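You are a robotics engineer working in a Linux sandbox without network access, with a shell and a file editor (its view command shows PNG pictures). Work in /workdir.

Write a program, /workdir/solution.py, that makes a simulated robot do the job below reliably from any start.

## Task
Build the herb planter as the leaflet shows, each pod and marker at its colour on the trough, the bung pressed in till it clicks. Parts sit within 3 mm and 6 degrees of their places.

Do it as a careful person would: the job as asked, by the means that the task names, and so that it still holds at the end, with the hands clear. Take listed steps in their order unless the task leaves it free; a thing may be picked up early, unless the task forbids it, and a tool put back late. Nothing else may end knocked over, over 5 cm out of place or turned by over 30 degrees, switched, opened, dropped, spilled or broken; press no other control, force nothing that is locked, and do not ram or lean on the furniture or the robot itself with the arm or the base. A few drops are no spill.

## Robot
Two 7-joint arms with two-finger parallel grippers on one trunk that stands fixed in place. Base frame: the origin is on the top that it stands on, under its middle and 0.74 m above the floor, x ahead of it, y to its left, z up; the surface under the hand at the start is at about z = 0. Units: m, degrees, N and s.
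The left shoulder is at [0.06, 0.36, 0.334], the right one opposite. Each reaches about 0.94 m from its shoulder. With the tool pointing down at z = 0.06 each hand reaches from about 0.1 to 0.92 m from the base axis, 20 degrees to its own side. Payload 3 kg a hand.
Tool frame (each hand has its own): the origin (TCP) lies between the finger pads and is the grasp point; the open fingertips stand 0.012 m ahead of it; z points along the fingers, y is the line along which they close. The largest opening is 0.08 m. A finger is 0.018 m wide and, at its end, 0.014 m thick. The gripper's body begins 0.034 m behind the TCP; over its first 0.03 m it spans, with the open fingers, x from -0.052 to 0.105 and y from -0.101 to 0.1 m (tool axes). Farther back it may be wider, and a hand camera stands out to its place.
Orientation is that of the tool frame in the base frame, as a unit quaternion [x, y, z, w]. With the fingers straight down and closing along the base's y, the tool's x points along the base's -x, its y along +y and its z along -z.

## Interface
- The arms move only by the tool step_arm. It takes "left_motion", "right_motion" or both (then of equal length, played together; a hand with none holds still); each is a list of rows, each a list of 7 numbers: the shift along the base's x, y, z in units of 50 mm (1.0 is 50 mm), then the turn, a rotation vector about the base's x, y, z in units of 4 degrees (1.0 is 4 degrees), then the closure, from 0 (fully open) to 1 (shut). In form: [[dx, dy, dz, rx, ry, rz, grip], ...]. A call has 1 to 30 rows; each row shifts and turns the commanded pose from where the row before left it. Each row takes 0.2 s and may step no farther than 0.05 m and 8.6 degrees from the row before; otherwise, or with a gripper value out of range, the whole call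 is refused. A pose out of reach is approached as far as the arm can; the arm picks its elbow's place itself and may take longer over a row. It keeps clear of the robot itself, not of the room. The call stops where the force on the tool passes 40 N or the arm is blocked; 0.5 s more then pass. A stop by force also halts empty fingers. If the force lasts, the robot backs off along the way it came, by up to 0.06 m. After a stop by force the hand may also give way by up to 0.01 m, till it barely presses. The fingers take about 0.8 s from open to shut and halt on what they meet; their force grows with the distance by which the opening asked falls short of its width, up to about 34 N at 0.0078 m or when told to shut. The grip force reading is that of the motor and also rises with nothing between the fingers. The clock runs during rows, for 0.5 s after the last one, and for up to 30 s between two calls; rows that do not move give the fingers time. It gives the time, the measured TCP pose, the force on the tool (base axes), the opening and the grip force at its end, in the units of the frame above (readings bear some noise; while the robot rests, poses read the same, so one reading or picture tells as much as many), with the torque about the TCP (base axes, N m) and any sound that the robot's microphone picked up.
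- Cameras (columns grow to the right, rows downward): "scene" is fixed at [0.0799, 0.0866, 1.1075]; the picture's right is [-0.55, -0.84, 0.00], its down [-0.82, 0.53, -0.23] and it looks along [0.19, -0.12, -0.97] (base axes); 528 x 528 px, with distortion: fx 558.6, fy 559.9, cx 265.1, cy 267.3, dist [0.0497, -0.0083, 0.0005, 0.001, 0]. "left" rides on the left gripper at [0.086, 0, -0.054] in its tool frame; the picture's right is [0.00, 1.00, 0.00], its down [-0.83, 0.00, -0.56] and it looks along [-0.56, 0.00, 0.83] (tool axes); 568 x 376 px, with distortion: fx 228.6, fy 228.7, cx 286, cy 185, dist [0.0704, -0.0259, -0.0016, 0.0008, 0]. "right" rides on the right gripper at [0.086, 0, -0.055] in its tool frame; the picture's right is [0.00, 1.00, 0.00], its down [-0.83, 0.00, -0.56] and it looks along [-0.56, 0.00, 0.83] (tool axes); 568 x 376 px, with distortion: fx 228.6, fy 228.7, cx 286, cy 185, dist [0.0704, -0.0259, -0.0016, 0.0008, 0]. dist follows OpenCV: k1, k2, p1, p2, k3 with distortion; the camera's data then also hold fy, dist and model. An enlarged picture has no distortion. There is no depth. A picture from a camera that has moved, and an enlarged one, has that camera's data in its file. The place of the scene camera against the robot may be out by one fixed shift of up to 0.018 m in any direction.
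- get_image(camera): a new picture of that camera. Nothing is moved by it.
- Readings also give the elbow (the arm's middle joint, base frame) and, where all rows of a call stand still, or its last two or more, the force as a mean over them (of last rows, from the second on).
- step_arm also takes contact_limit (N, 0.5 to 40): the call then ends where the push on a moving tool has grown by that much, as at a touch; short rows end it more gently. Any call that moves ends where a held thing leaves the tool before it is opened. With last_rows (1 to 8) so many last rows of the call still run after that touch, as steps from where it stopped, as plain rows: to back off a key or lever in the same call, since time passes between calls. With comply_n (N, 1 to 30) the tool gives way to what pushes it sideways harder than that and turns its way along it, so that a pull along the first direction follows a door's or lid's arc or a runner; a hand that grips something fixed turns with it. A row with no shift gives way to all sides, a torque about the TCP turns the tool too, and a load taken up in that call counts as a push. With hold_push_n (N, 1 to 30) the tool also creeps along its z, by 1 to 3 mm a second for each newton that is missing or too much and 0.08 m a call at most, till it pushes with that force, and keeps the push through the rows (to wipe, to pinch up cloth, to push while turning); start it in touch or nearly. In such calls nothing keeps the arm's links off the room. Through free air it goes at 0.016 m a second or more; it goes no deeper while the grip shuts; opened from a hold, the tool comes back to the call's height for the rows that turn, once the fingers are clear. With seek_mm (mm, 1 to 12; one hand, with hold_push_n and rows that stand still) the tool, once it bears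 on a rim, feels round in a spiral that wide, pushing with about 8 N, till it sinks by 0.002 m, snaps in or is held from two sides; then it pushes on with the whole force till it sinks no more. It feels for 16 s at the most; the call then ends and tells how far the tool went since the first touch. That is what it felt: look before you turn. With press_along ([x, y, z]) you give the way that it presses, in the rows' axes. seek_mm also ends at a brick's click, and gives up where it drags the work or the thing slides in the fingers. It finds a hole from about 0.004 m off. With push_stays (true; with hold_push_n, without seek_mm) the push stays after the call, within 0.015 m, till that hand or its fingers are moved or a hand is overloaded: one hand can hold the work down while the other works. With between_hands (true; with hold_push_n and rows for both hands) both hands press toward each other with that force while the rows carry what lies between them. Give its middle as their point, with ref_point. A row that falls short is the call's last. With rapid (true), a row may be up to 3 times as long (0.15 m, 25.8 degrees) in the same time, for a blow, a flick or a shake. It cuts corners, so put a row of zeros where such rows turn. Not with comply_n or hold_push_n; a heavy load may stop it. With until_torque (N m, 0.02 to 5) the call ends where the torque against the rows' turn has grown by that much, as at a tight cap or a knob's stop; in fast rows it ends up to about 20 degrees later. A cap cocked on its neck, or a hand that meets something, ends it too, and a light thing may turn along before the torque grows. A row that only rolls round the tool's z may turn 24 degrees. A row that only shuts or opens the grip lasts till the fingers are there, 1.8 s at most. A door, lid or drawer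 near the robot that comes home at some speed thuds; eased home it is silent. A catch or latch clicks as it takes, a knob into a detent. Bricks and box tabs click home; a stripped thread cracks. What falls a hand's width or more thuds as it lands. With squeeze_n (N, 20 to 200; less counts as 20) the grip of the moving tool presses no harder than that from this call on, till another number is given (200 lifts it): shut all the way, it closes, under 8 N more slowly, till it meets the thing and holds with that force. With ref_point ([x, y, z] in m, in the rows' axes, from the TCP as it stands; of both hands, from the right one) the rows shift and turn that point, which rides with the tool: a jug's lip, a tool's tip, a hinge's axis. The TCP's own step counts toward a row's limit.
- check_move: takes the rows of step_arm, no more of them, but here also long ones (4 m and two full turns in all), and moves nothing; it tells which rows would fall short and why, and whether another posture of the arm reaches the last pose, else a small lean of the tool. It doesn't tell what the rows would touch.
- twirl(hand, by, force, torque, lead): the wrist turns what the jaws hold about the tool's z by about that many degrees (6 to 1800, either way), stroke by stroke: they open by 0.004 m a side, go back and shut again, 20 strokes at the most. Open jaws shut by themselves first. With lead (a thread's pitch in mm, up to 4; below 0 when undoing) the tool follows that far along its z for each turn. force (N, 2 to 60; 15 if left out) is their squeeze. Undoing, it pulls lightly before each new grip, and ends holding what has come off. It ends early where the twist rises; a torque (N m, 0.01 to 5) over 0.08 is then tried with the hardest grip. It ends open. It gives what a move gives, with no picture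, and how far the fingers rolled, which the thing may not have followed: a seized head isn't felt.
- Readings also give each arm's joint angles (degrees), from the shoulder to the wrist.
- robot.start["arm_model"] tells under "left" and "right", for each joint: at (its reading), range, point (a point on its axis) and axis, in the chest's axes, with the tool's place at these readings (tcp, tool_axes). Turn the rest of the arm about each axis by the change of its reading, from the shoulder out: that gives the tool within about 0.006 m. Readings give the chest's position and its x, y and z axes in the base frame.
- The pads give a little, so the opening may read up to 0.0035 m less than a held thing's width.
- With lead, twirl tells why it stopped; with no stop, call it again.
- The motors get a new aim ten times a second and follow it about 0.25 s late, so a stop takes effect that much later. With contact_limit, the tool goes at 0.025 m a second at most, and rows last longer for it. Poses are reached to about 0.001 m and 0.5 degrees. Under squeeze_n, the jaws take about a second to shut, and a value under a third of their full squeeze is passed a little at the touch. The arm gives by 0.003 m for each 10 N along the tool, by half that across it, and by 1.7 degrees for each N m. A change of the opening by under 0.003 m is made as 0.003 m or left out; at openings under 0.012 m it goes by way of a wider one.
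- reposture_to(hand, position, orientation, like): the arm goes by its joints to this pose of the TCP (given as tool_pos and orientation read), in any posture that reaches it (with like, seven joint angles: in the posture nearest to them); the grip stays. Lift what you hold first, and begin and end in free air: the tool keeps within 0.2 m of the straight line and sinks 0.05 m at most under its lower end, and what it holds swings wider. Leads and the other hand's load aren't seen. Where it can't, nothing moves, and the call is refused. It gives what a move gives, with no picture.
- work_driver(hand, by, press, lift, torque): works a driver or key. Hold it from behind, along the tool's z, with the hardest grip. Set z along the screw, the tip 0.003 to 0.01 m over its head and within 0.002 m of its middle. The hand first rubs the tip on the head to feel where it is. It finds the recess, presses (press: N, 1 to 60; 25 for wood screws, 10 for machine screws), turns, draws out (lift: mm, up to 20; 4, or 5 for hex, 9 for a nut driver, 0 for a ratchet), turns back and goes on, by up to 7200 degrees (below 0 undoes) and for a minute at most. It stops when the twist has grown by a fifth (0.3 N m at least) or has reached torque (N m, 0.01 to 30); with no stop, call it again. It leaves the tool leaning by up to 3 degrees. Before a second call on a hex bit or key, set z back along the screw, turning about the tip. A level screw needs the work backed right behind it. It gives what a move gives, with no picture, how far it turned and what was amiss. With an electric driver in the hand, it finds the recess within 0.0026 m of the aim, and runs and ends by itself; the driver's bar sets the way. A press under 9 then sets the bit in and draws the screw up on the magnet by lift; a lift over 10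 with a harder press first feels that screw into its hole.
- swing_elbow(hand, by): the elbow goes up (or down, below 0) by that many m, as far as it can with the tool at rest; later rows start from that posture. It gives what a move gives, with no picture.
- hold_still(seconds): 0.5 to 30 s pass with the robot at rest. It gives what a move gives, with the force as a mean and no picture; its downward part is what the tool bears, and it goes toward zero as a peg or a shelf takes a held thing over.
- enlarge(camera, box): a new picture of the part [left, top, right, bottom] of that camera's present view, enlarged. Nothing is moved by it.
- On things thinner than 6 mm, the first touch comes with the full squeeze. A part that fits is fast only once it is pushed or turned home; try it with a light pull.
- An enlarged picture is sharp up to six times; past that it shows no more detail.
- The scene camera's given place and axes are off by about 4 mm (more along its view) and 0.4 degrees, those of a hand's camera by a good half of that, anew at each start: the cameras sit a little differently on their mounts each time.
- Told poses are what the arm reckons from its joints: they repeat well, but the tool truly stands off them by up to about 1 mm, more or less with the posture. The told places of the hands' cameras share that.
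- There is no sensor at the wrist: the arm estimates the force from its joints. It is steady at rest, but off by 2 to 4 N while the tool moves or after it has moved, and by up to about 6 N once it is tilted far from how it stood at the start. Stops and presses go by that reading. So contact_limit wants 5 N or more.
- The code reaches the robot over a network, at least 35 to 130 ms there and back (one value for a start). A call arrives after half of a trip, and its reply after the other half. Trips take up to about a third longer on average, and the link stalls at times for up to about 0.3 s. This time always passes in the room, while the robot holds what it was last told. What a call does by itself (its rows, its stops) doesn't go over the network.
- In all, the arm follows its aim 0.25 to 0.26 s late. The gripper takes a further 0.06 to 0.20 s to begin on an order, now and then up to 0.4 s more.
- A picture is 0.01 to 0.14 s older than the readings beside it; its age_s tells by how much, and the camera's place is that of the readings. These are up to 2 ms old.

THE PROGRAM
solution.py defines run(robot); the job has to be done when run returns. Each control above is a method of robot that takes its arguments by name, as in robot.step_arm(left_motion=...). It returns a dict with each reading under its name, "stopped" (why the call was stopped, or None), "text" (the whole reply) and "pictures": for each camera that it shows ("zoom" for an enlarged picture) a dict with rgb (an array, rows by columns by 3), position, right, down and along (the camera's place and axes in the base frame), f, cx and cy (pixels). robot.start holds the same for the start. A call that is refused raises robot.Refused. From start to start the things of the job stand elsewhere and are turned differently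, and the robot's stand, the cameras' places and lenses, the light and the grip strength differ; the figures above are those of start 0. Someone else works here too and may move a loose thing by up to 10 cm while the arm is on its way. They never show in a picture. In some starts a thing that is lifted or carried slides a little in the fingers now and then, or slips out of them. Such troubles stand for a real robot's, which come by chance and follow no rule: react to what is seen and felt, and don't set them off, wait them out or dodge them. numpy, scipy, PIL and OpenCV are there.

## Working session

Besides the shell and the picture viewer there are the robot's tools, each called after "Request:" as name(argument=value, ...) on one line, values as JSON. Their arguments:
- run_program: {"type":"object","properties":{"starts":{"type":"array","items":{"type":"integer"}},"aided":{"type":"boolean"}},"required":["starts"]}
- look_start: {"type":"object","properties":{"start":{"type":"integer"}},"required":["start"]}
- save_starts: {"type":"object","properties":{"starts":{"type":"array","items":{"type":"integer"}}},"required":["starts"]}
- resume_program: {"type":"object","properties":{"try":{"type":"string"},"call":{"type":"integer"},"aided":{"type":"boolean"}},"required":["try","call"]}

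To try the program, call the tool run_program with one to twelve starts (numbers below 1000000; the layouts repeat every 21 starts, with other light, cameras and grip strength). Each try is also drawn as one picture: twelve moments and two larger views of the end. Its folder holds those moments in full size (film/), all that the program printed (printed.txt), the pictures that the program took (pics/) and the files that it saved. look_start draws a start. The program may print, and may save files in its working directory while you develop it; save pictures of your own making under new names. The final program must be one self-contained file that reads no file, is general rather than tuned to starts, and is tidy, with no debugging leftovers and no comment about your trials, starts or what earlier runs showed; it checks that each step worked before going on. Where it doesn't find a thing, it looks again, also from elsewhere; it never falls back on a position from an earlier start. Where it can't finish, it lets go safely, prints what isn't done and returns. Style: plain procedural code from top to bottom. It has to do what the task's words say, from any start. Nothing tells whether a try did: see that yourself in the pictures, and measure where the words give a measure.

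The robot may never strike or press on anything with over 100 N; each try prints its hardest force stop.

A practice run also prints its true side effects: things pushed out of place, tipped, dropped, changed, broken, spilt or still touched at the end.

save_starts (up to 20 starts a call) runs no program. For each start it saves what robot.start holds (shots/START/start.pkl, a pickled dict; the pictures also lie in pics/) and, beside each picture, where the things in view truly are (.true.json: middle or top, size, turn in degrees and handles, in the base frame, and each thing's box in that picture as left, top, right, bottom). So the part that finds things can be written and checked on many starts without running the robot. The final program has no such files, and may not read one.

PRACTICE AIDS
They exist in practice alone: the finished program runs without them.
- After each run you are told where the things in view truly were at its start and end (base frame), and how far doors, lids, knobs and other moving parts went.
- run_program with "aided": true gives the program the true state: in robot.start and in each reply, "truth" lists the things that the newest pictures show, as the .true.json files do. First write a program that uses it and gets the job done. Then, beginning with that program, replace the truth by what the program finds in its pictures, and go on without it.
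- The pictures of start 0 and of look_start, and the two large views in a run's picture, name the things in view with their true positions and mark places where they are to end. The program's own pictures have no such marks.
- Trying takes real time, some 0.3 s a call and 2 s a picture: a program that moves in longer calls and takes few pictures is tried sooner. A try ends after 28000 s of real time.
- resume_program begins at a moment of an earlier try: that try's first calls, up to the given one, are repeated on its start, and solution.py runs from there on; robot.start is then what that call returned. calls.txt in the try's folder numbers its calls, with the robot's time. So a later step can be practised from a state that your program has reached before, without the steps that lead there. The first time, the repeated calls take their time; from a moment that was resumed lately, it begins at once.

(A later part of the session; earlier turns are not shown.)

```bash
cd /workdir; cat src/50_cam.py src/55_colour.py src/60_fit.py
```

```text
# ---------------------------------------------------------------- taking pictures

MOUNT = {hand: frame([85.65, 0, height], rot(2, 90) @ rot(0, -34.2)) for hand, height in (('left', -54.6), ('right', -53.7))}


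def camera_of(view):
    return view['told'] @ now['camera fix'][view['hand']]


def project(view, points, camera=None):
    local = carry(inverse(camera_of(view) if camera is None else camera), points)
    return view['centre'] + view['f'] * local[..., :2] / np.maximum(local[..., 2:], 1e-3)


def rays(view, pixels):
    flat = (np.asarray(pixels, float) - view['centre']) / view['f']
    return unit(np.concatenate([flat, np.ones(flat.shape[:-1] + (1,))], -1) @ camera_of(view)[:3, :3].T)


def in_picture(view, pixels, border=2):
    return ((pixels > border) & (pixels < np.array(view['rgb'].shape[1::-1]) - 1 - border)).all(-1)


def make_view(hand, picture, opening):
    axes = Rotation.from_matrix(np.array([picture['right'], picture['down'], picture['along']]).T).as_matrix()
    told = frame(1000 * np.array(picture['position']), axes)
    return {'hand': hand, 'told': told, 'tool': told @ inverse(MOUNT[hand]), 'opening': opening, 'f': picture['f'],
            'centre': np.array([picture['cx'], picture['cy']]), 'rgb': np.asarray(picture['rgb']),
            'smooth': cv2.GaussianBlur(np.float32(picture['rgb']), (0, 0), 0.7)}


def photograph(hand, window):
    """An enlarged picture of a window (left, top, right, bottom) of a hand's camera."""
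    picture = now['robot'].enlarge(camera=hand, box=[float(v) for v in window])['pictures']['zoom']
    view = make_view(hand, picture, opening_of(hand))
    now['seen tool'][hand] = view['tool']
    now['tool offset'][hand] = view['tool'][:3, 3] - 1000 * reading(hand, 'tool_pos')
    return view


def close_up(hand, points, spare=8):
    """A picture that just takes in these points, with some mm to spare."""
    lens = now['robot'].start['pictures'][hand]
    size = np.array(lens['rgb'].shape[1::-1], float)
    local = carry(inverse(tool_of(hand) @ MOUNT[hand] @ now['camera fix'][hand]), points)
    flat = np.clip(local[:, :2] / np.maximum(local[:, 2:], 10), -1.3, 1.3)
    square = (flat ** 2).sum(1, keepdims=True)
    pixels = [lens['cx'], lens['cy']] + lens['f'] * flat * (1 + lens['dist'][0] * square + lens['dist'][1] * square ** 2)
    low, high = np.clip(pixels.min(0), 0, size), np.clip(pixels.max(0), 0, size)
    extent = high - low + 2 * spare * lens['f'] / max(np.median(local[:, 2]), 60)
    half = size / 2 * np.clip((extent / size).max(), 1 / 6, 1)
    middle = np.clip((low + high) / 2, half, size - half)
    return photograph(hand, np.concatenate([np.maximum(middle - half, 0), np.minimum(middle + half, size)]))


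def wide_views(hand):
    """Two pictures that cover all that a hand's camera sees beyond its fingers."""
    height, width = now['robot'].start['pictures'][hand]['rgb'].shape[:2]
    return [photograph(hand, [left, 0, left + width * 2 // 3, height * 2 // 3]) for left in (0, width - width * 2 // 3)]


def aim_camera(hand, target, bearing, slant, reach, leeway=25):
    """Brings a hand's camera to look at a point: toward a bearing, slanting from the vertical, from a distance."""
    poses, costs = [], []
    for swerve in np.arange(-leeway, leeway + 1, 12.5 if leeway < 60 else 20):
        for lean, back in ((0, 0), (-10, 0), (10, 0), (0, 50), (-10, 50), (20, 50)):
            sight = rot(2, bearing + swerve) @ rot(1, -slant - lean) @ -UP
            axes = rot(2, bearing + swerve) @ rot(1, 21 - slant - lean) @ DOWN
            poses.append(frame(target - (reach + back) * sight - axes @ MOUNT[hand][:3, 3], axes))
            costs.append(3 * abs(swerve) / leeway + abs(lean) / 5 + back / 20)
    joints = best_posture(hand, poses, costs)
    if joints is None or not travel(hand, joints):
        return False
    play(hand, [np.zeros(6)])
    return True
# ---------------------------------------------------------------- colours

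# Ranges of log(red / green), log(blue / green) and log brightness for each colour, and how soft their ends are.
COLOURS = {
    'trough': [(-0.12, 0.01, -0.50, -0.20, 3.3, 6, 0.025)],
    'cream': [(0.05, 0.18, -0.36, -0.17, 4.3, 6, 0.02), (-0.02, 0.12, -0.25, 0.03, 5.47, 6, 0.02)],
    'white': [(-0.03, 0.04, -0.08, 0.03, 5.2, 6, 0.02), (0.0, 0.12, -0.22, -0.05, 5.42, 6, 0.02)],
    'black': [(-0.03, 0.14, -0.2, 0.0, 0, 3.6, 0.03), (0.04, 0.13, -0.16, -0.04, 0, 4.7, 0.025)],
    'brown': [(0.15, 0.36, -0.45, -0.15, 0, 4.2, 0.03)],
    'wood': [(0.22, 0.42, -0.7, -0.38, 4.1, 5.4, 0.04)],
    'teal': [(-0.5, -0.19, -0.12, 0.16, 3.3, 5.5, 0.025)],
    'green': [(-0.8, -0.33, -1.0, -0.42, 0, 6, 0.06)],
    'purple': [(0.22, 0.65, 0.28, 0.75, 0, 6, 0.06)],
    'yellow': [(0.0, 0.4, -1.9, -0.85, 3.3, 6, 0.06)],
    'orange': [(0.5, 0.9, -1.1, -0.45, 3.3, 6, 0.06)],
    'red': [(0.85, 1.4, -0.42, -0.05, 3.3, 6, 0.06)],
}
TROUGH_TINT = np.array([-0.025, -0.27])


def tint_of(rgb):
    logs = np.log(rgb + np.float32(8))
    return logs[..., 0] - logs[..., 1], logs[..., 2] - logs[..., 1], logs.sum(-1) / 3


def likeness(view, colour, rgb):
    """From 0 to 1, how well some pixels of a view match a colour."""
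    red, blue, light = tint_of(rgb)
    cast = np.float32(now['colour cast'][view['hand']])
    best = 0
    for *ends, softness in COLOURS[colour]:
        excess = sum(((value - np.clip(value, low, high)) / soft) ** 2 for value, low, high, soft
                     in zip((red - cast[0], blue - cast[1], light), ends[::2], ends[1::2], (softness, softness, 0.1)))
        best = np.maximum(best, np.exp(-0.5 * excess))
    return best


def colour_map(view, colour):
    """Where a view shows a colour; black has to be darker than its surroundings, which a broad shadow is not."""
    like = likeness(view, colour, view['smooth'])
    if colour == 'black':
        light = tint_of(cv2.GaussianBlur(view['smooth'], (0, 0), 1.5))[2]
        size = int(min(75 * view['f'] / view['told'][2, 3], 200))
        like *= np.clip((cv2.morphologyEx(light, cv2.MORPH_CLOSE, np.ones((size, size))) - light) / 0.3, 0, 1)
    return like


def edge_weight(view, colour, contrast, inside, outside):
    """How much a step in a picture looks like the border of a piece of this colour."""
    if colour == 'clear':
        return 0.8 * contrast ** 2 / (contrast ** 2 + 0.04 ** 2) * (inside[..., 0] < outside[..., 0])
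    match = likeness(view, colour, inside) * (1 - 0.5 * likeness(view, colour, outside))
    return contrast ** 2 / (contrast ** 2 + 0.07 ** 2) * (0.3 + 0.7 * match)


def balance_colours(views, trough):
    """Takes each camera's colour cast from the top of the trough."""
    spots = carry(trough, [(u, v, TOP) for u in np.arange(-155, 156, 10) for v in (45, -47)])
    for hand in HANDS:
        samples = []
        for view in views:
            pixels = project(view, spots)
            if view['hand'] == hand:
                columns, rows = pixels[in_picture(view, pixels)].round().astype(int).T
                samples.extend(view['smooth'][rows, columns])
        samples = np.array([sample for sample in samples if 60 < sample[1] < 235])
        if len(samples) > 10:
            now['colour cast'][hand] = np.clip(np.median(tint_of(samples)[:2], axis=1) - TROUGH_TINT, -0.12, 0.12)
# ---------------------------------------------------------------- fitting a part's outline to pictures

def piece_edges(solid, eye):
    """Points and directions along the rims, edges and outlines of one solid."""
    shape, at, size = solid
    lines, points, tangents = [], [], []
    heights = [-size[2], size[2]] if size[2] > 0.1 else [size[2]]
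    if shape == 'box':
        corners = np.array([(-1, -1), (1, -1), (1, 1), (-1, 1)]) * size[:2]
        lines += [([*corners[k - 1], z], [*corners[k], z]) for k in range(4) for z in heights]
        lines += [([*corner, -size[2]], [*corner, size[2]]) for corner in corners]
    else:
        for z in heights:
            radius = size[int(z > 0)]
            around = np.linspace(0, 2 * np.pi, int(14 + 1.3 * radius), endpoint=False)
            points.append(np.stack([radius * np.cos(around), radius * np.sin(around), np.full(len(around), z)], 1))
            tangents.append(np.stack([-np.sin(around), np.cos(around), 0 * around], 1))
        x, y, z = (eye - at[:3, 3]) @ at[:3, :3]
        cosine = (size[:2].mean() + z * (size[1] - size[0]) / (2 * size[2])) / np.hypot(x, y)
        if abs(cosine) < 1:
            for a in np.arctan2(y, x) + np.array([-1, 1]) * np.arccos(cosine):
                lines.append([[r * np.cos(a), r * np.sin(a), z] for r, z in zip(size[:2], (-size[2], size[2]))])
    for start, end in np.array(lines):
        length = np.linalg.norm(end - start)
        if length > 3:
            count = int(1.6 * length ** 0.55)
            points.append(start + ((np.arange(count) + 1) / (count + 1))[:, None] * (end - start))
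            tangents.append(np.tile((end - start) / length, (count, 1)))
    return carry(at, np.vstack(points)), np.vstack(tangents) @ at[:3, :3].T


def outline(kind, pose, eye):
    """The edges of a part that show from the eye: points, tangents, outward normals and the colour inside."""
    colours = np.array([colour for colour, _ in PIECES[kind]] + ['none'])
    solids = placed(pose, [solid for _, solid in PIECES[kind]])
    edges = [piece_edges(solid, eye) for solid in solids]
    owner = np.concatenate([[k] * len(points) for k, (points, _) in enumerate(edges)])
    points, tangents = (np.vstack(column) for column in zip(*edges))
    normals = unit(np.cross(points - eye, tangents))
    probes = unit(np.vstack([points - 0.15 * normals, points + 0.15 * normals]) - eye)
    ranges = np.linalg.norm(points - eye, axis=1)
    depths = np.array([ray_entry(solid, eye, probes) for solid in solids] + [np.full(len(probes), 1e6)])
    depths[np.ix_(colours == 'clear', np.tile(colours[owner] != 'clear', 2))] = np.inf
    first, depths = depths.argmin(0).reshape(2, -1), depths.min(0).reshape(2, -1)
    flipped = first[0] != owner
    normals[flipped] *= -1
    inner, outer = np.where(flipped, first[::-1], first)
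    beyond = np.where(flipped, depths[0], depths[1]) - ranges
    keep = (inner == owner) & (beyond > -0.8) & ((colours[inner] != colours[outer]) | (beyond > 4))
    marks = colours[owner] == 'mark'
    normals[marks] *= -1
    inside = colours[np.where(marks, outer, owner)]
    keep &= inside != 'none'
    return points[keep], tangents[keep], normals[keep], inside[keep]


def hand_solids(tool, opening):
    """The gripper, for telling what it hides."""
    solids = [box([-22, -102, -110], [22, 102, -33]), box([-54, -18, -90], [-28, 18, -43])]
    for side in (1, -1):
        solids += [slab(21, 17, -7, 13, 0, side * (opening / 2 + 6.5)), slab(22, 18, -19, -7, 0, side * (opening / 2 + 14)),
                   slab(22, 22, -34, -19, 0, side * (opening / 2 + 17))]
    return placed(tool, solids)


def edge_candidates(view, kind, pose, hiders, reach):
    """For each visible edge point of a part, the four likeliest steps in the picture within reach (mm) of it."""
    camera = camera_of(view)
    eye = camera[:3, 3]
    points, tangents, normals, colours = outline(kind, pose, eye)
    keep = in_picture(view, project(view, points, camera), 3) & ((points - eye) @ camera[:3, 2] > 20)
    keep[keep] = ~hidden(hiders + hand_solids(view['tool'], view['opening']), eye, points[keep] + 0.7 * normals[keep])
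    if keep.sum() < 4:
        return None
    points, tangents, normals, colours = points[keep], tangents[keep], normals[keep], colours[keep]
    pixels = project(view, points, camera)
    across = (project(view, points + 0.1 * normals, camera) - pixels) * 10
    along = unit(project(view, points + 0.1 * tangents, camera) - pixels)
    pixel_size = 1 / np.linalg.norm(across, axis=1)
    count = int(np.clip(reach / np.median(pixel_size), 4, 60) / 0.7) + 4
    offsets = 0.7 * np.arange(-count, count + 1) * pixel_size[:, None]
    grid = pixels[:, None] + offsets[..., None] * across[:, None]
    profile = sum(cv2.remap(view['smooth'], np.float32(grid + k * along[:, None]), None, cv2.INTER_LINEAR,
                            borderMode=cv2.BORDER_REPLICATE) for k in (-1.3, 0, 1.3)) / 3
    slope = np.linalg.norm(profile[:, 2:] - profile[:, :-2], axis=2)
    before, middle, after = slope[:, 2:-4], slope[:, 3:-3], slope[:, 4:-2]
    places = offsets[:, 4:-4] + 0.35 * pixel_size[:, None] * np.clip((before - after) / (before - 2 * middle + after - 1e-6), -1, 1)
    inside, outside = profile[:, 1:-7], profile[:, 7:-1]
    contrast = middle / (profile[:, 4:-4].mean(2) + 25)
    weights = np.zeros(middle.shape)
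    for colour in set(colours):
        rows = colours == colour
        weights[rows] = edge_weight(view, colour, contrast[rows], inside[rows], outside[rows])
    weights *= (middle > before) & (middle >= after)
    best = np.argsort(-weights * np.exp(-0.3 * (places / reach) ** 2), axis=1)[:, :4]
    return {'points': points, 'normals': normals, 'places': np.take_along_axis(places, best, 1),
            'weights': np.take_along_axis(weights, best, 1), 'blur': np.hypot(0.6 * pixel_size, 0.12)}


def shows(view, points):
    """Whether the box round these points reaches into a view."""
    pixels = project(view, points)
    return (pixels.max(0) > 0).all() and (pixels.min(0) < view['rgb'].shape[1::-1]).all()


def joined(matches):
    return {key: np.concatenate([match[key] for match in matches]) for key in matches[0]}


def motion_rates(match, pivot):
    """How each edge point moves outward with the shifts and turns of a frame."""
    lever = np.cross(match['points'] - pivot[:3, 3], match['normals'])
    return np.hstack([match['normals'] @ pivot[:3, :3], np.radians(lever @ pivot[:3, :3])])


def agreement(match, moves, width):
    """For each set of outward moves and each edge point, how well its candidates agree with the move."""
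    misses = (match['places'] - moves[..., None]) / np.hypot(match['blur'], width)[:, None]
    return match['weights'] / (1 + 0.5 * misses ** 2) ** 2


def search_motion(match, rates, spread, slack):
    """The motion within its spread that most edge points agree on, by narrowing random trials."""
    chance = np.random.default_rng(1)
    some = slice(None, None, 1 + len(rates) // 260)
    match, rates = {key: value[some] for key, value in match.items()}, rates[some]
    middle, scatter = np.zeros(len(spread)), np.diag(spread ** 2)
    for _ in range(5):
        trials = chance.multivariate_normal(middle, scatter, 350, method='cholesky')
        trials[0] = middle
        width = np.hypot(slack, 0.35 * np.sqrt(((rates @ scatter) * rates).sum(1).mean()))
        scores = agreement(match, trials @ rates.T, width).max(-1).mean(-1) * (1 - 0.012 * ((trials / spread) ** 2).sum(1))
        elite = trials[np.argsort(-scores)[:18]]
        middle, scatter = elite[:9].mean(0), np.cov(elite.T) + 0.08 * scatter
    return middle


def settle_motion(match, rates, spread, motion, origin, slack):
    """Robust least squares from a first motion; gives the motion and its covariance."""
    index = np.arange(len(rates))
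    for width in slack + np.array([0.8, 0.5, 0.3, 0.15, 0.05, 0, 0]):
        votes = agreement(match, rates @ motion, width)
        pick = votes.argmax(1)
        weights = votes[index, pick] / (match['blur'] ** 2 + slack ** 2) * min(1, 3 * len(spread) ** 2 / len(rates))
        information = rates.T @ (weights[:, None] * rates) + np.diag(spread ** -2)
        motion = np.linalg.solve(information, rates.T @ (weights * match['places'][index, pick]) + origin / spread ** 2)
    return motion, np.linalg.inv(information)


def fit(views, kind, pose, spread, hiders, pivot=None, slack=0.3):
    """Fits a part to pictures from a first pose, which may be off by spread (three shifts, three turns of the
    pivot frame). Gives the pose, the share of its outline that is seen, and how many points could be seen."""
    spread = np.array(spread, float)
    pivot = frame(carry(pose, middle_of(kind))) if pivot is None else pivot
    views = [view for view in views if shows(view, carry(pose, corners_of(kind)))]
    total, score, count = np.zeros(6), 0, 0
    reach = 2 * spread[:3].max() + np.radians(2 * spread[3:].max()) * min(span_of(kind), 120) / 2 + 1
    for stage, reach in enumerate((reach, reach / 3 + 1, 1.5)):
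        matches = [edge_candidates(view, kind, pose, hiders, reach) for view in views]
        matches = [match for match in matches if match]
        if not matches:
            return pose, 0, 0
        match = joined(matches)
        rates = motion_rates(match, pivot)
        motion = search_motion(match, rates, spread / (1 + 2 * stage), slack) if stage < 2 else np.zeros(6)
        motion, _ = settle_motion(match, rates, spread, motion, -total, slack)
        step = pivot @ frame(motion[:3], turn(motion[3:])) @ inverse(pivot)
        pose, pivot, total = step @ pose, shifted(pivot, pivot[:3, :3] @ motion[:3]), total + motion
        score, count = agreement(match, rates @ motion, slack + 0.15).max(1).mean(), len(rates)
    return pose, score, count


def calibrate(views, trough):
    """Finds the trough's pose together with how each hand's camera sits on its mount."""
    spread = np.array([8, 8, 0.5, 0.1, 0.1, 3] + [2, 2, 2, 0.3, 0.3, 0.3] * 2)
    total = np.zeros(18)
    for reach, slack in ((10, 3), (6, 1.5), (3, 0.6), (2, 0.3)):
        matches, rates = [], []
        for view in views:
            match = edge_candidates(view, 'trough', trough, [], reach)
            if match:
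                own = -motion_rates(match, camera_of(view))
                matches.append(match)
                rates.append(np.hstack([motion_rates(match, trough)] + [own * (view['hand'] == hand) for hand in HANDS]))
        motion, _ = settle_motion(joined(matches), np.vstack(rates), spread, np.zeros(18), -total, slack)
        total += motion
        steps = [frame(step[:3], turn(step[3:])) for step in motion.reshape(3, 6)]
        trough = trough @ steps[0]
        for hand, step in zip(HANDS, steps[1:]):
            now['camera fix'][hand] = now['camera fix'][hand] @ step
    return trough
```

```bash
cd /workdir; cat src/65_find.py src/70_plan.py
```

```text
# ---------------------------------------------------------------- finding things

SURE, LIKELY = 0.4, 0.27
CELL = 3.0
AREA = np.array([[40.0, -720], [680, 500]])


def telling_colours(kind):
    """The colour that gives a part away, then its others that show well."""
    colours = [colour for colour, _ in PIECES[kind] if colour not in ('mark', 'clear', 'white') or kind == 'bar']
    return [colour for colour in dict.fromkeys(colours) if colour != 'mark']


def colour_volume(views, colours, height):
    """For each cell of the space over the table, the share of the views that show one of these colours there."""
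    size = tuple(int(n) for n in (AREA[1] - AREA[0]) / CELL)
    levels = np.arange(0, height + 2 * CELL, 2 * CELL)
    sums = np.zeros((len(levels), size[1], size[0], 2), np.float32)
    for view in views:
        like = np.max([colour_map(view, colour) for colour in colours], 0)
        layers = np.dstack([like, np.ones_like(like)]).astype(np.float32)
        lens = np.array([[view['f'], 0, view['centre'][0]], [0, view['f'], view['centre'][1]], [0, 0, 1]])
        mapping = lens @ inverse(camera_of(view))[:3]
        x, y = np.meshgrid(np.arange(size[0], dtype=np.float32), np.arange(size[1], dtype=np.float32))
        for level, z in enumerate(levels):
            plane = mapping @ np.array([[CELL, 0, AREA[0, 0]], [0, CELL, AREA[0, 1]], [0, 0, z], [0, 0, 1]])
            ahead = np.float32(plane[2, 0]) * x + np.float32(plane[2, 1]) * y + np.float32(plane[2, 2]) > 60
            sums[level] += cv2.warpPerspective(layers, plane, size, flags=cv2.INTER_LINEAR | cv2.WARP_INVERSE_MAP) * ahead[..., None]
    return sums[..., 0] / (sums[..., 1] + 0.3)


def volume_at(volume, points):
    cells = np.rint((points - [*AREA[0], 0]) / [CELL, CELL, 2 * CELL]).astype(int)
    x, y, z = (np.clip(cells[..., k], 0, volume.shape[2 - k] - 1) for k in range(3))
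    return volume[z, y, x]


@lru_cache(None)
def probes_of(kind):
    """Points inside the telling piece of a part, inside the whole of it, and just outside it."""
    colours = telling_colours(kind)
    low, high = corners_of(kind)[[0, -1]]
    cloud = np.random.default_rng(2).uniform(low - 8, high + 8, (30000, 3))
    depth = [distance([solid for colour, solid in PIECES[kind] if colour in some], cloud) for some in (colours[:1], colours)]
    openings = [(shape, at, size + [0, 0, 20]) for colour, (shape, at, size) in PIECES[kind] if colour == 'mark']
    if kind == 'plate':
        depth = [np.maximum(d, -distance(openings, cloud)) for d in depth]
    inner = [cloud[d < 0.3 * d.min()][:30] for d in depth]
    return inner[0], inner[1], cloud[(depth[1] > 4) & (depth[1] < 7)][:50]


def guesses(views, kind, floors, count, tilts=None):
    """Resting poses of a kind of part that the colours in the views speak for, best first."""
    colours = telling_colours(kind)
    height = max(floors) + min(span_of(kind), 170 if is_round(kind) else 72)
    telling = colour_volume(views, colours[:1], height)
    whole = telling if len(colours) == 1 else colour_volume(views, colours, height)
    key, inner, outer = probes_of(kind)
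    anchor = key[np.argmin(np.linalg.norm(key - key.mean(0), axis=1))]
    found = []
    for floor in floors:
        for tilt in RESTS[family(kind)] if tilts is None else tilts:
            upright = is_round(kind) and tilt in (0, 180)
            yaws = [0] if upright else np.arange(0, 360, min(20, 800 / span_of(kind)))
            rest = resting(kind, tilt, 0, [0, 0, floor])
            level = telling[min(int(round(carry(rest, anchor)[2] / (2 * CELL))), len(telling) - 1)]
            seeds = np.argwhere(level > max(0.2, 0.4 * level.max()))[:, ::-1] * CELL + AREA[0]
            seeds = np.pad(seeds[::1 + len(seeds) // (6000 if upright else 1200)], ((0, 0), (0, 1)))
            for yaw in yaws if len(seeds) else []:
                pose = frame(axes=rot(2, yaw)) @ rest
                pose[:2, 3] -= carry(pose, anchor)[:2]
                around = carry(pose, outer)
                shares = [volume_at(volume, seeds[:, None] + points).mean(1) for volume, points in (
                    (telling, carry(pose, key)), (whole, carry(pose, inner)), (whole, around[around[:, 2] > floor - 5]))]
                scores = (shares[0] + shares[1]) / 2 - 0.7 * shares[2]
                for _ in range(count):
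                    best = scores.argmax()
                    found.append((scores[best], tilt, shifted(pose, seeds[best])))
                    scores[np.linalg.norm(seeds - seeds[best], axis=1) < 25] = -1
    chosen = []
    for score, tilt, pose in sorted(found, key=lambda guess: -guess[0]):
        near = [other for _, other, at in chosen if np.linalg.norm(carry(at, anchor) - carry(pose, anchor)) < 25]
        if score > 0.08 and tilt not in near and len(chosen) < count:
            chosen.append((score, tilt, pose))
    return chosen


def levelled(kind, pose):
    """The same pose of a part; a round one is spun so that its x axis lies level."""
    if not is_round(kind):
        return pose
    across = np.cross(UP, pose[:3, 2]) + [1e-4, 0, 0]
    across = unit(across - (across @ pose[:3, 2]) * pose[:3, 2])
    return frame(pose[:3, 3], np.array([across, np.cross(pose[:3, 2], across), pose[:3, 2]]).T)


def rated(views, part, guess, spreads=([6, 6, 2, 5, 5, 8], [2, 2, 2, 5, 5, 4])):
    """Fits a part from a guess. Gives a score for the match, which falls if the pose is impossible, and the pose."""
    pose, score, seen, hiders = guess, 1, 0, solids_around(part)
    for spread in spreads:
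        if score > 0.1:
            pose, score, seen = fit(views, part['kind'], pose, spread, hiders, slack=0.5)
    gap = support_gap(part, pose)
    return score * seen / (seen + 25) / (1 + max(0, gap - 2) / 12 + max(0, -gap - 2) / 5), pose


def stood_up(views, part, score, pose):
    """Prefers the pose in which a part stands square on its floor, unless the pictures speak against it."""
    tilt = 180 * round(tilt_of(pose) / 180)
    if abs(tilt_of(pose) - tilt) > 9:
        return score, pose
    middle = middle_of(part['kind'])
    axes = tip_onto(pose[:3, 2], UP * np.cos(np.radians(tilt))) @ pose[:3, :3]
    square = frame(carry(pose, middle) - axes @ middle, axes)
    lowest = carry(square, corners_of(part['kind']))[:, 2].min()
    floor = min([0, MAT_TOP, lowest + 3], key=lambda height: abs(height - lowest))
    square = shifted(square, UP * (floor - lowest) * (floor in (0, MAT_TOP)))
    square_score, square = rated(views, part, square, [[1.5, 1.5, 0.7, 0.2, 0.2, 2]])
    return (max(score, square_score), square) if square_score > 0.88 * score else (score, pose)


def best_of(entries):
    return max(entries, key=lambda entry: entry[0])


def locate(views, parts, floors=(0, MAT_TOP)):
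    """Looks in some views for lost parts of one kind, and notes the poses of those that it finds."""
    kind, parts = parts[0]['kind'], list(parts)
    tried = [rated(views, parts[0], guess) for _, _, guess in guesses(views, kind, floors, 2 + 4 * len(parts))]
    for place in HOLDER_PLACES.get(family(kind), []):
        score, pose = rated(views, parts[0], now['mat'] @ frame(place), [[1, 1, 0.5, 0.3, 0.3, 0.5]])
        tried.append((1.3 * score * (support_gap(parts[0], pose) > -2.5), pose))
    for _ in range(len(parts) + 2):
        if not tried or not parts:
            break
        score, pose = best_of(tried)
        middle = carry(pose, middle_of(kind))
        if score < SURE or (kind == 'bung' and score < 0.7):
            lowest = carry(pose, surface_of(kind))[:, 2].min()
            spot = [*middle[:2], max([height for height in floors if height < lowest + 5] or [0])]
            rests = [resting(kind, tilt, yaw, spot) for tilt in RESTS[family(kind)] + [22]
                     for yaw in ([0] if is_round(kind) and tilt % 180 == 0 else range(0, 360, 45))]
            score, pose = best_of([(score, pose)] + [rated(views, parts[0], rest) for rest in rests])
            score, pose = best_of([(score, pose), rated(views, parts[0], pose)])
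        score, pose = stood_up(views, parts[0], score, pose)
        body = placed(pose, solids_of(kind))
        tried = [(rating, at) for rating, at in tried if distance(body, carry(at, surface_of(kind)), 5).min() > -3
                 and np.linalg.norm(carry(at, middle_of(kind)) - middle) > 12]
        if score > LIKELY:
            parts.pop(0).update(pose=levelled(kind, pose), score=score)


def find_trough(views):
    """The trough's pose, from its colour and then its edges; None if it is not in the views."""
    volume = colour_volume(views, ['trough'], TOP)
    top = np.argwhere(cv2.blur(volume[int(TOP / (2 * CELL))], (5, 5)) > 0.4)[:, ::-1] * CELL + AREA[0]
    if len(top) < 200:
        return None
    best = (0.3, None)
    middle = np.median(top, axis=0)
    top = top[np.linalg.norm(top - middle, axis=1) < 200]
    along = np.linalg.eigh(np.cov(top.T))[1][:, 1]
    for yaw in heading(along) + np.array([0, 180]):
        for slide in (0, -25, 25):
            pose = frame([*top.mean(0), 0], rot(2, yaw)) @ frame([slide, 0, 0])
            for spread in ([14, 9, 1, 0.2, 0.2, 3], [4, 4, 1, 0.2, 0.2, 1]):
                pose, score, _ = fit(views, 'trough', pose, spread, [], slack=1.5)
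            best = max(best, (score, pose), key=lambda entry: entry[0])
    return best[1]


def samples_at(view, points):
    """A view's colours at a grid of points, and which of the points it shows."""
    pixels = project(view, points)
    return cv2.remap(view['smooth'], np.float32(pixels), None, cv2.INTER_LINEAR), in_picture(view, pixels)


def find_leaflet(views):
    """A solid round the leaflet, which leans back behind the mat: in its plane the views agree on its print."""
    sheet = np.stack(np.broadcast_arrays(np.arange(-140.0, 140, 2), 0, np.arange(70.0, 200, 2)[:, None]), -1)
    best = (-np.inf, None)
    for back in range(160, 230, 3):
        for yaw in np.arange(-7.5, 8, 1.5):
            pose = now['mat'] @ frame([0, back, 0], rot(2, yaw) @ rot(0, -30))
            prints = []
            for view in views:
                colours, shown = samples_at(view, carry(pose, sheet))
                if shown.mean() > 0.15:
                    light = np.log(colours.mean(2) + 8)
                    detail = cv2.GaussianBlur(light, (0, 0), 1.2) - cv2.GaussianBlur(light, (0, 0), 5)
                    prints.append(np.clip(detail, -0.1, 0.1) * cv2.erode(np.uint8(shown), np.ones((13, 13))))
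            best = best_of([best, ((np.sum(prints, 0) ** 2).sum() - np.sum(np.square(prints)), pose)])
    return placed(best[1], [box([-245, -3, 0], [320, 60, 325])])[0]


def read_labels(views):
    """The colours of the three labels on the trough's front, from its left; None if they are not all seen."""
    patch = np.stack(np.broadcast_arrays(np.arange(-21.0, 22, 3), -53.5, np.array([[25.0], [28.0]])), -1)
    votes, solids = np.zeros((3, len(HERBS))), solids_around()
    for view in views:
        eye = camera_of(view)[:3, 3]
        if angle(eye - now['trough'][:3, 3], -now['trough'][:3, 1]) > 70:
            continue
        for k in range(3):
            points = carry(now['trough'], patch + [(k - 1) * PITCH, 0, 0])
            colours, shown = samples_at(view, points)
            shown &= ~hidden(solids, eye, points.reshape(-1, 3)).reshape(shown.shape)
            votes[k] += [(likeness(view, herb, 2 * colours) * shown).sum() for herb in HERBS]
    order = votes.argmax(1)
    return [HERBS[k] for k in order] if len(set(order)) == 3 and votes.max(1).min() > 4 else None
# ---------------------------------------------------------------- choosing how to hold a part

# For each kind: the point between the pads, the width there, how far ahead of the TCP it lies, and a cost.
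GRIPS = {
    'plate': [((x, 0, 8), 23.2, 6, 0) for x in (-33, 33)],
    'basket': [((0, 0, 51), 52, 9.5, 0), ((0, 0, 35), 41, 4, 4)],
    'pod': [((0, 0, 57), 34.6, 8.5, 0), ((0, 0, 48), 34.6, 4, 3)],
    'dome': [((0, 0, 46), 16, 6.5, 0), ((0, 0, 22), 59, 4, 5)],
    'marker': [((0, 0, 36), 34, 3, 0)],
    'bung': [((0, 0, 15), 27.5, 6, 0)],
    'tube': [((0, 0, 74), 19.6, 3, 0)],
    'float': [((0, 0, 93), 12.5, 5, 0)],
    'post': [((0, 0, 145), 14, 3, 0), ((0, 0, 100), 14, 5, 1)],
    'bar': [((x, 0, 6.5), 32, 6, 0) for x in (-120, 120)],
}
SPARE_OPENING = 10.0
STEEPEST = 61.0
HEIGHTS = np.array([0, 6, 14, 25, 40, 55, 70, 85, 100, 120, 145, 175, 210.0])


def turns_of(kind):
    """The turns about its axis after which a part is the same as before."""
    return frame(axes=rot(2, np.arange(0, 360, 15) if is_round(kind) else [0]))


def own_gap(kind, tools, opening):
    """The room between the hand, at some poses in a part's frame, and that part. Fingers go into the plate's holes."""
    return ball_gap(solids_of(kind), tools, PALM_BALLS if kind == 'plate' else np.vstack([PALM_BALLS, finger_balls(opening)]), 3)


@lru_cache(None)
def holds_of(kind):
    """The ways to hold a part: the tool's pose in the part's frame, the width and a cost."""
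    holds = []
    tilts = {'plate': [0], 'bar': [0, -10, 10, -20, 20]}.get(kind, np.arange(-180, 180, 7.5))
    for point, width, depth, cost in GRIPS[family(kind)]:
        for spin in [0] if is_round(kind) else [0, 180] if kind == 'bar' else [90, 270]:
            for tilt in tilts:
                for side, ahead in [(side, ahead) for side in (0, -5, 5) for ahead in {depth, (depth + 11) / 2, 11}]:
                    axes = rot(2, spin) @ rot(1, tilt) @ DOWN
                    tool = frame(point - axes @ [side, 0, ahead], axes)
                    blind = kind == 'bar' and point[0] * axes[0, 0] < 0
                    if not blind and own_gap(kind, tool, width + 3) > 0.2:
                        holds.append({'tool': tool, 'width': width, 'cost': cost + abs(side) / 2.5 + (ahead - depth) / 2})
    return holds


def lean_cost(tools):
    """Low for a hand that points down and closes level; infinite where it leans too far."""
    lean, slope = angle(tools[..., :3, 2], -UP), np.abs(90 - angle(tools[..., :3, 1], UP))
    return np.where((lean < STEEPEST) & (slope < 27), lean / 10 + (lean / 35) ** 2 + slope / 4, np.inf)


def approaches(part, poses, hold, costs, watch):
    """The free ways of the hand down to a part in one of these poses, with the points to watch in view. Each is a
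    cost, the part's pose, and the tool's poses at the part and above it."""
    kind, solids, opening = part['kind'], solids_around(part), hold['width'] + SPARE_OPENING
    balls = np.vstack([PALM_BALLS, finger_balls(opening)])
    wanted = np.where(balls[:, 2] < -33, 12, np.where(balls[:, 2] > 5, 1.5, 4.5))
    loaded = np.vstack([balls, load_balls(kind, inverse(hold['tool']))])
    costs = costs + lean_cost(poses @ hold['tool'])
    poses, costs = poses[costs < np.inf], costs[costs < np.inf]
    free = ball_gap(solids, poses @ hold['tool'], balls, 3) > 0.4 if len(poses) else []
    found = []
    for pose, cost in zip(poses[free], costs[free]):
        tool = pose @ hold['tool']
        path = np.array([shifted(tool, height * unit(UP - tool[2, 1] * tool[:3, 1])) for height in HEIGHTS])
        gaps = distance(solids, carry(path, loaded[:, :3]), 45) - loaded[:, 3]
        above = (gaps.min(1) > 17) & ((carry(path, loaded[:, :3])[..., 2] - loaded[:, 3]).min(1) > 94)
        above &= own_gap(kind, inverse(pose) @ path, opening) >= 3
        above &= HEIGHTS >= 40
        top = above.argmax()
        gaps = gaps[:top + 1, :len(balls)].min(0)
        if not above.any() or (gaps < wanted / 5).any() or own_gap(kind, inverse(pose) @ path, opening).min() < 0.2:
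            continue
        unseen = hidden(solids, (path[3] @ MOUNT['left'])[:3, 3], carry(pose, watch)).mean()
        found.append((cost + 10 * np.maximum(0, 1 - gaps / wanted).max() ** 2 + 4 * unseen, pose, tool, path[top]))
    return found


def stance(hand, part, ways, near):
    """Of some ways down to a part, the one that an arm takes best from a posture; None if it can take none."""
    options = [(way, postures(hand, way[3], np.arange(-197.0, 108, 6))) for way in ways]
    options = [(way, joints) for way, found in options for joints in found[joint_room(found) > 6]]
    if not options:
        return None
    joints = np.array([joints for _, joints in options])
    costs = [way[0] for way, _ in options] + posture_cost(hand, joints) + refusal_cost(hand, joints) + np.abs(joints - near).max(1) / 70
    order = np.argsort(costs)[:150]
    solids, best = solids_around(part), None
    for k in order[arm_gap(hand, joints[order], solids, REST) > 17][:12]:
        if best and costs[k] >= best['cost']:
            break
        _, pose, tool, top = options[k][0]
        track = follow(hand, joints[k], [shifted(top, (tool - top)[:3, 3] * share) for share in (1 / 3, 2 / 3, 1)])
        if track is not None and arm_gap(hand, track, solids, REST).min() > 10:
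            cost = costs[k] + max(0, posture_cost(hand, track[-1]) - posture_cost(hand, joints[k]))
            if best is None or cost < best['cost']:
                best = {'cost': cost, 'pose': pose, 'tool': tool, 'top': top, 'joints': joints[k]}
    return best


def ways_to_take(part, hold):
    poses = part['pose'] @ turns_of(part['kind'])
    return approaches(part, poses, hold, np.zeros(len(poses)), surface_of(part['kind'])[::37])


def ways_to_put(part, hold, goal):
    """Where the fingers would be in the way at its seat, a part may be let go just short of it."""
    for short in [short for short in (0, 2.5, 6) if short == 0 or (goal['step'] and short < depth_of(part['kind']) / 3)]:
        ways = approaches(part, shifted(goal['poses'], short * UP), hold, goal['costs'] + 1.5 * short, goal['watch'])
        if len(ways) > len(goal['poses']) // 8:
            break
    return ways


def plan_move(part, goal):
    """The best hand, hold and stance for taking a part so that it can be put at its goal; None if there is none."""
    starts = part['pose'] @ turns_of(part['kind'])
    holds = holds_of(part['kind'])
    bounds = [hold['cost'] + lean_cost(starts @ hold['tool']).min() + lean_cost(goal['poses'] @ hold['tool']).min() for hold in holds]
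    plans = []
    for k in np.argsort(bounds):
        if bounds[k] == np.inf or len(plans) > 5 or (plans and bounds[k] + 7 > min(plan['cost'] for plan in plans)):
            break
        takes = ways_to_take(part, holds[k])
        puts = takes and ways_to_put(part, holds[k], goal)
        for hand in HANDS if puts else []:
            take = stance(hand, part, takes, joints_of(hand))
            put = take and stance(hand, part, puts, take['joints'])
            if put:
                plans.append(dict(take, hand=hand, hold=holds[k], goal=goal, cost=holds[k]['cost'] + take['cost'] + put['cost']))
    return min(plans, key=lambda plan: plan['cost'], default=None)


def seat_pose(step):
    return now['trough'] @ frame([*step['place'], SEAT_HEIGHTS[family(step['kind'])][0]])


def seat_goal(part, step):
    """A part's seat on the trough as a goal. Flat parts keep the way they face, where they can."""
    kind, around = part['kind'], np.radians(np.arange(0, 360, 30))
    watch = np.stack([14 * np.cos(around), 14 * np.sin(around), np.full(12, depth_of(kind) + 2)], 1)
    poses = seat_pose(step) @ (turns_of(kind) if is_round(kind) else frame(axes=rot(2, [0, 180])))
    costs = 6.0 * (poses[:, :3, 0] @ part['pose'][:3, 0] < -0.5) * (not is_round(kind))
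    return {'step': step, 'poses': poses, 'costs': costs, 'watch': watch}


def free_spots(part, count):
    """Places on the mat or the table, well away from other things, where a part can be set down."""
    spots = [(u, v, MAT_TOP) for u in range(-360, 341, 20) for v in range(-100, 121, 20)]
    spots = carry(now['mat'], spots + [(u, v, 0) for u in range(-200, 321, 20) for v in (-185, -205)])
    room = distance(ROOM[1:] + now['fixtures'][1:] + things_around(part), spots + 15 * UP, 110)
    merit = room - np.linalg.norm(spots - part['pose'][:3, 3], axis=1) / 12 - np.maximum(0, 260 - spots[:, 0]) / 5
    merit[room < span_of(part['kind']) / 2 + 15] = -np.inf
    chosen = []
    while len(chosen) < count and merit.max() > -np.inf:
        chosen.append(spots[merit.argmax()])
        merit[np.linalg.norm(spots - chosen[-1], axis=1) < 70] = -np.inf
    return chosen


def spot_goal(part, tilt):
    """Free spots as a goal, with a part resting there at a tilt or so near it that it settles."""
    kind, poses, costs = part['kind'], [], []
    for rank, spot in enumerate(free_spots(part, 3)):
        for off in (0, 10) if tilt == 0 else (0, -10, 10):
            for spin in (90, 270) if is_round(kind) and tilt + off else (0,):
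                poses += [resting(kind, tilt + off, yaw, spot) @ frame(axes=rot(2, spin)) for yaw in range(0, 360, 30)]
                costs += [rank + abs(off) / 4] * 12
    return {'step': None, 'poses': np.array(poses).reshape(-1, 4, 4), 'costs': np.array(costs), 'watch': middle_of(kind)[None]}
```

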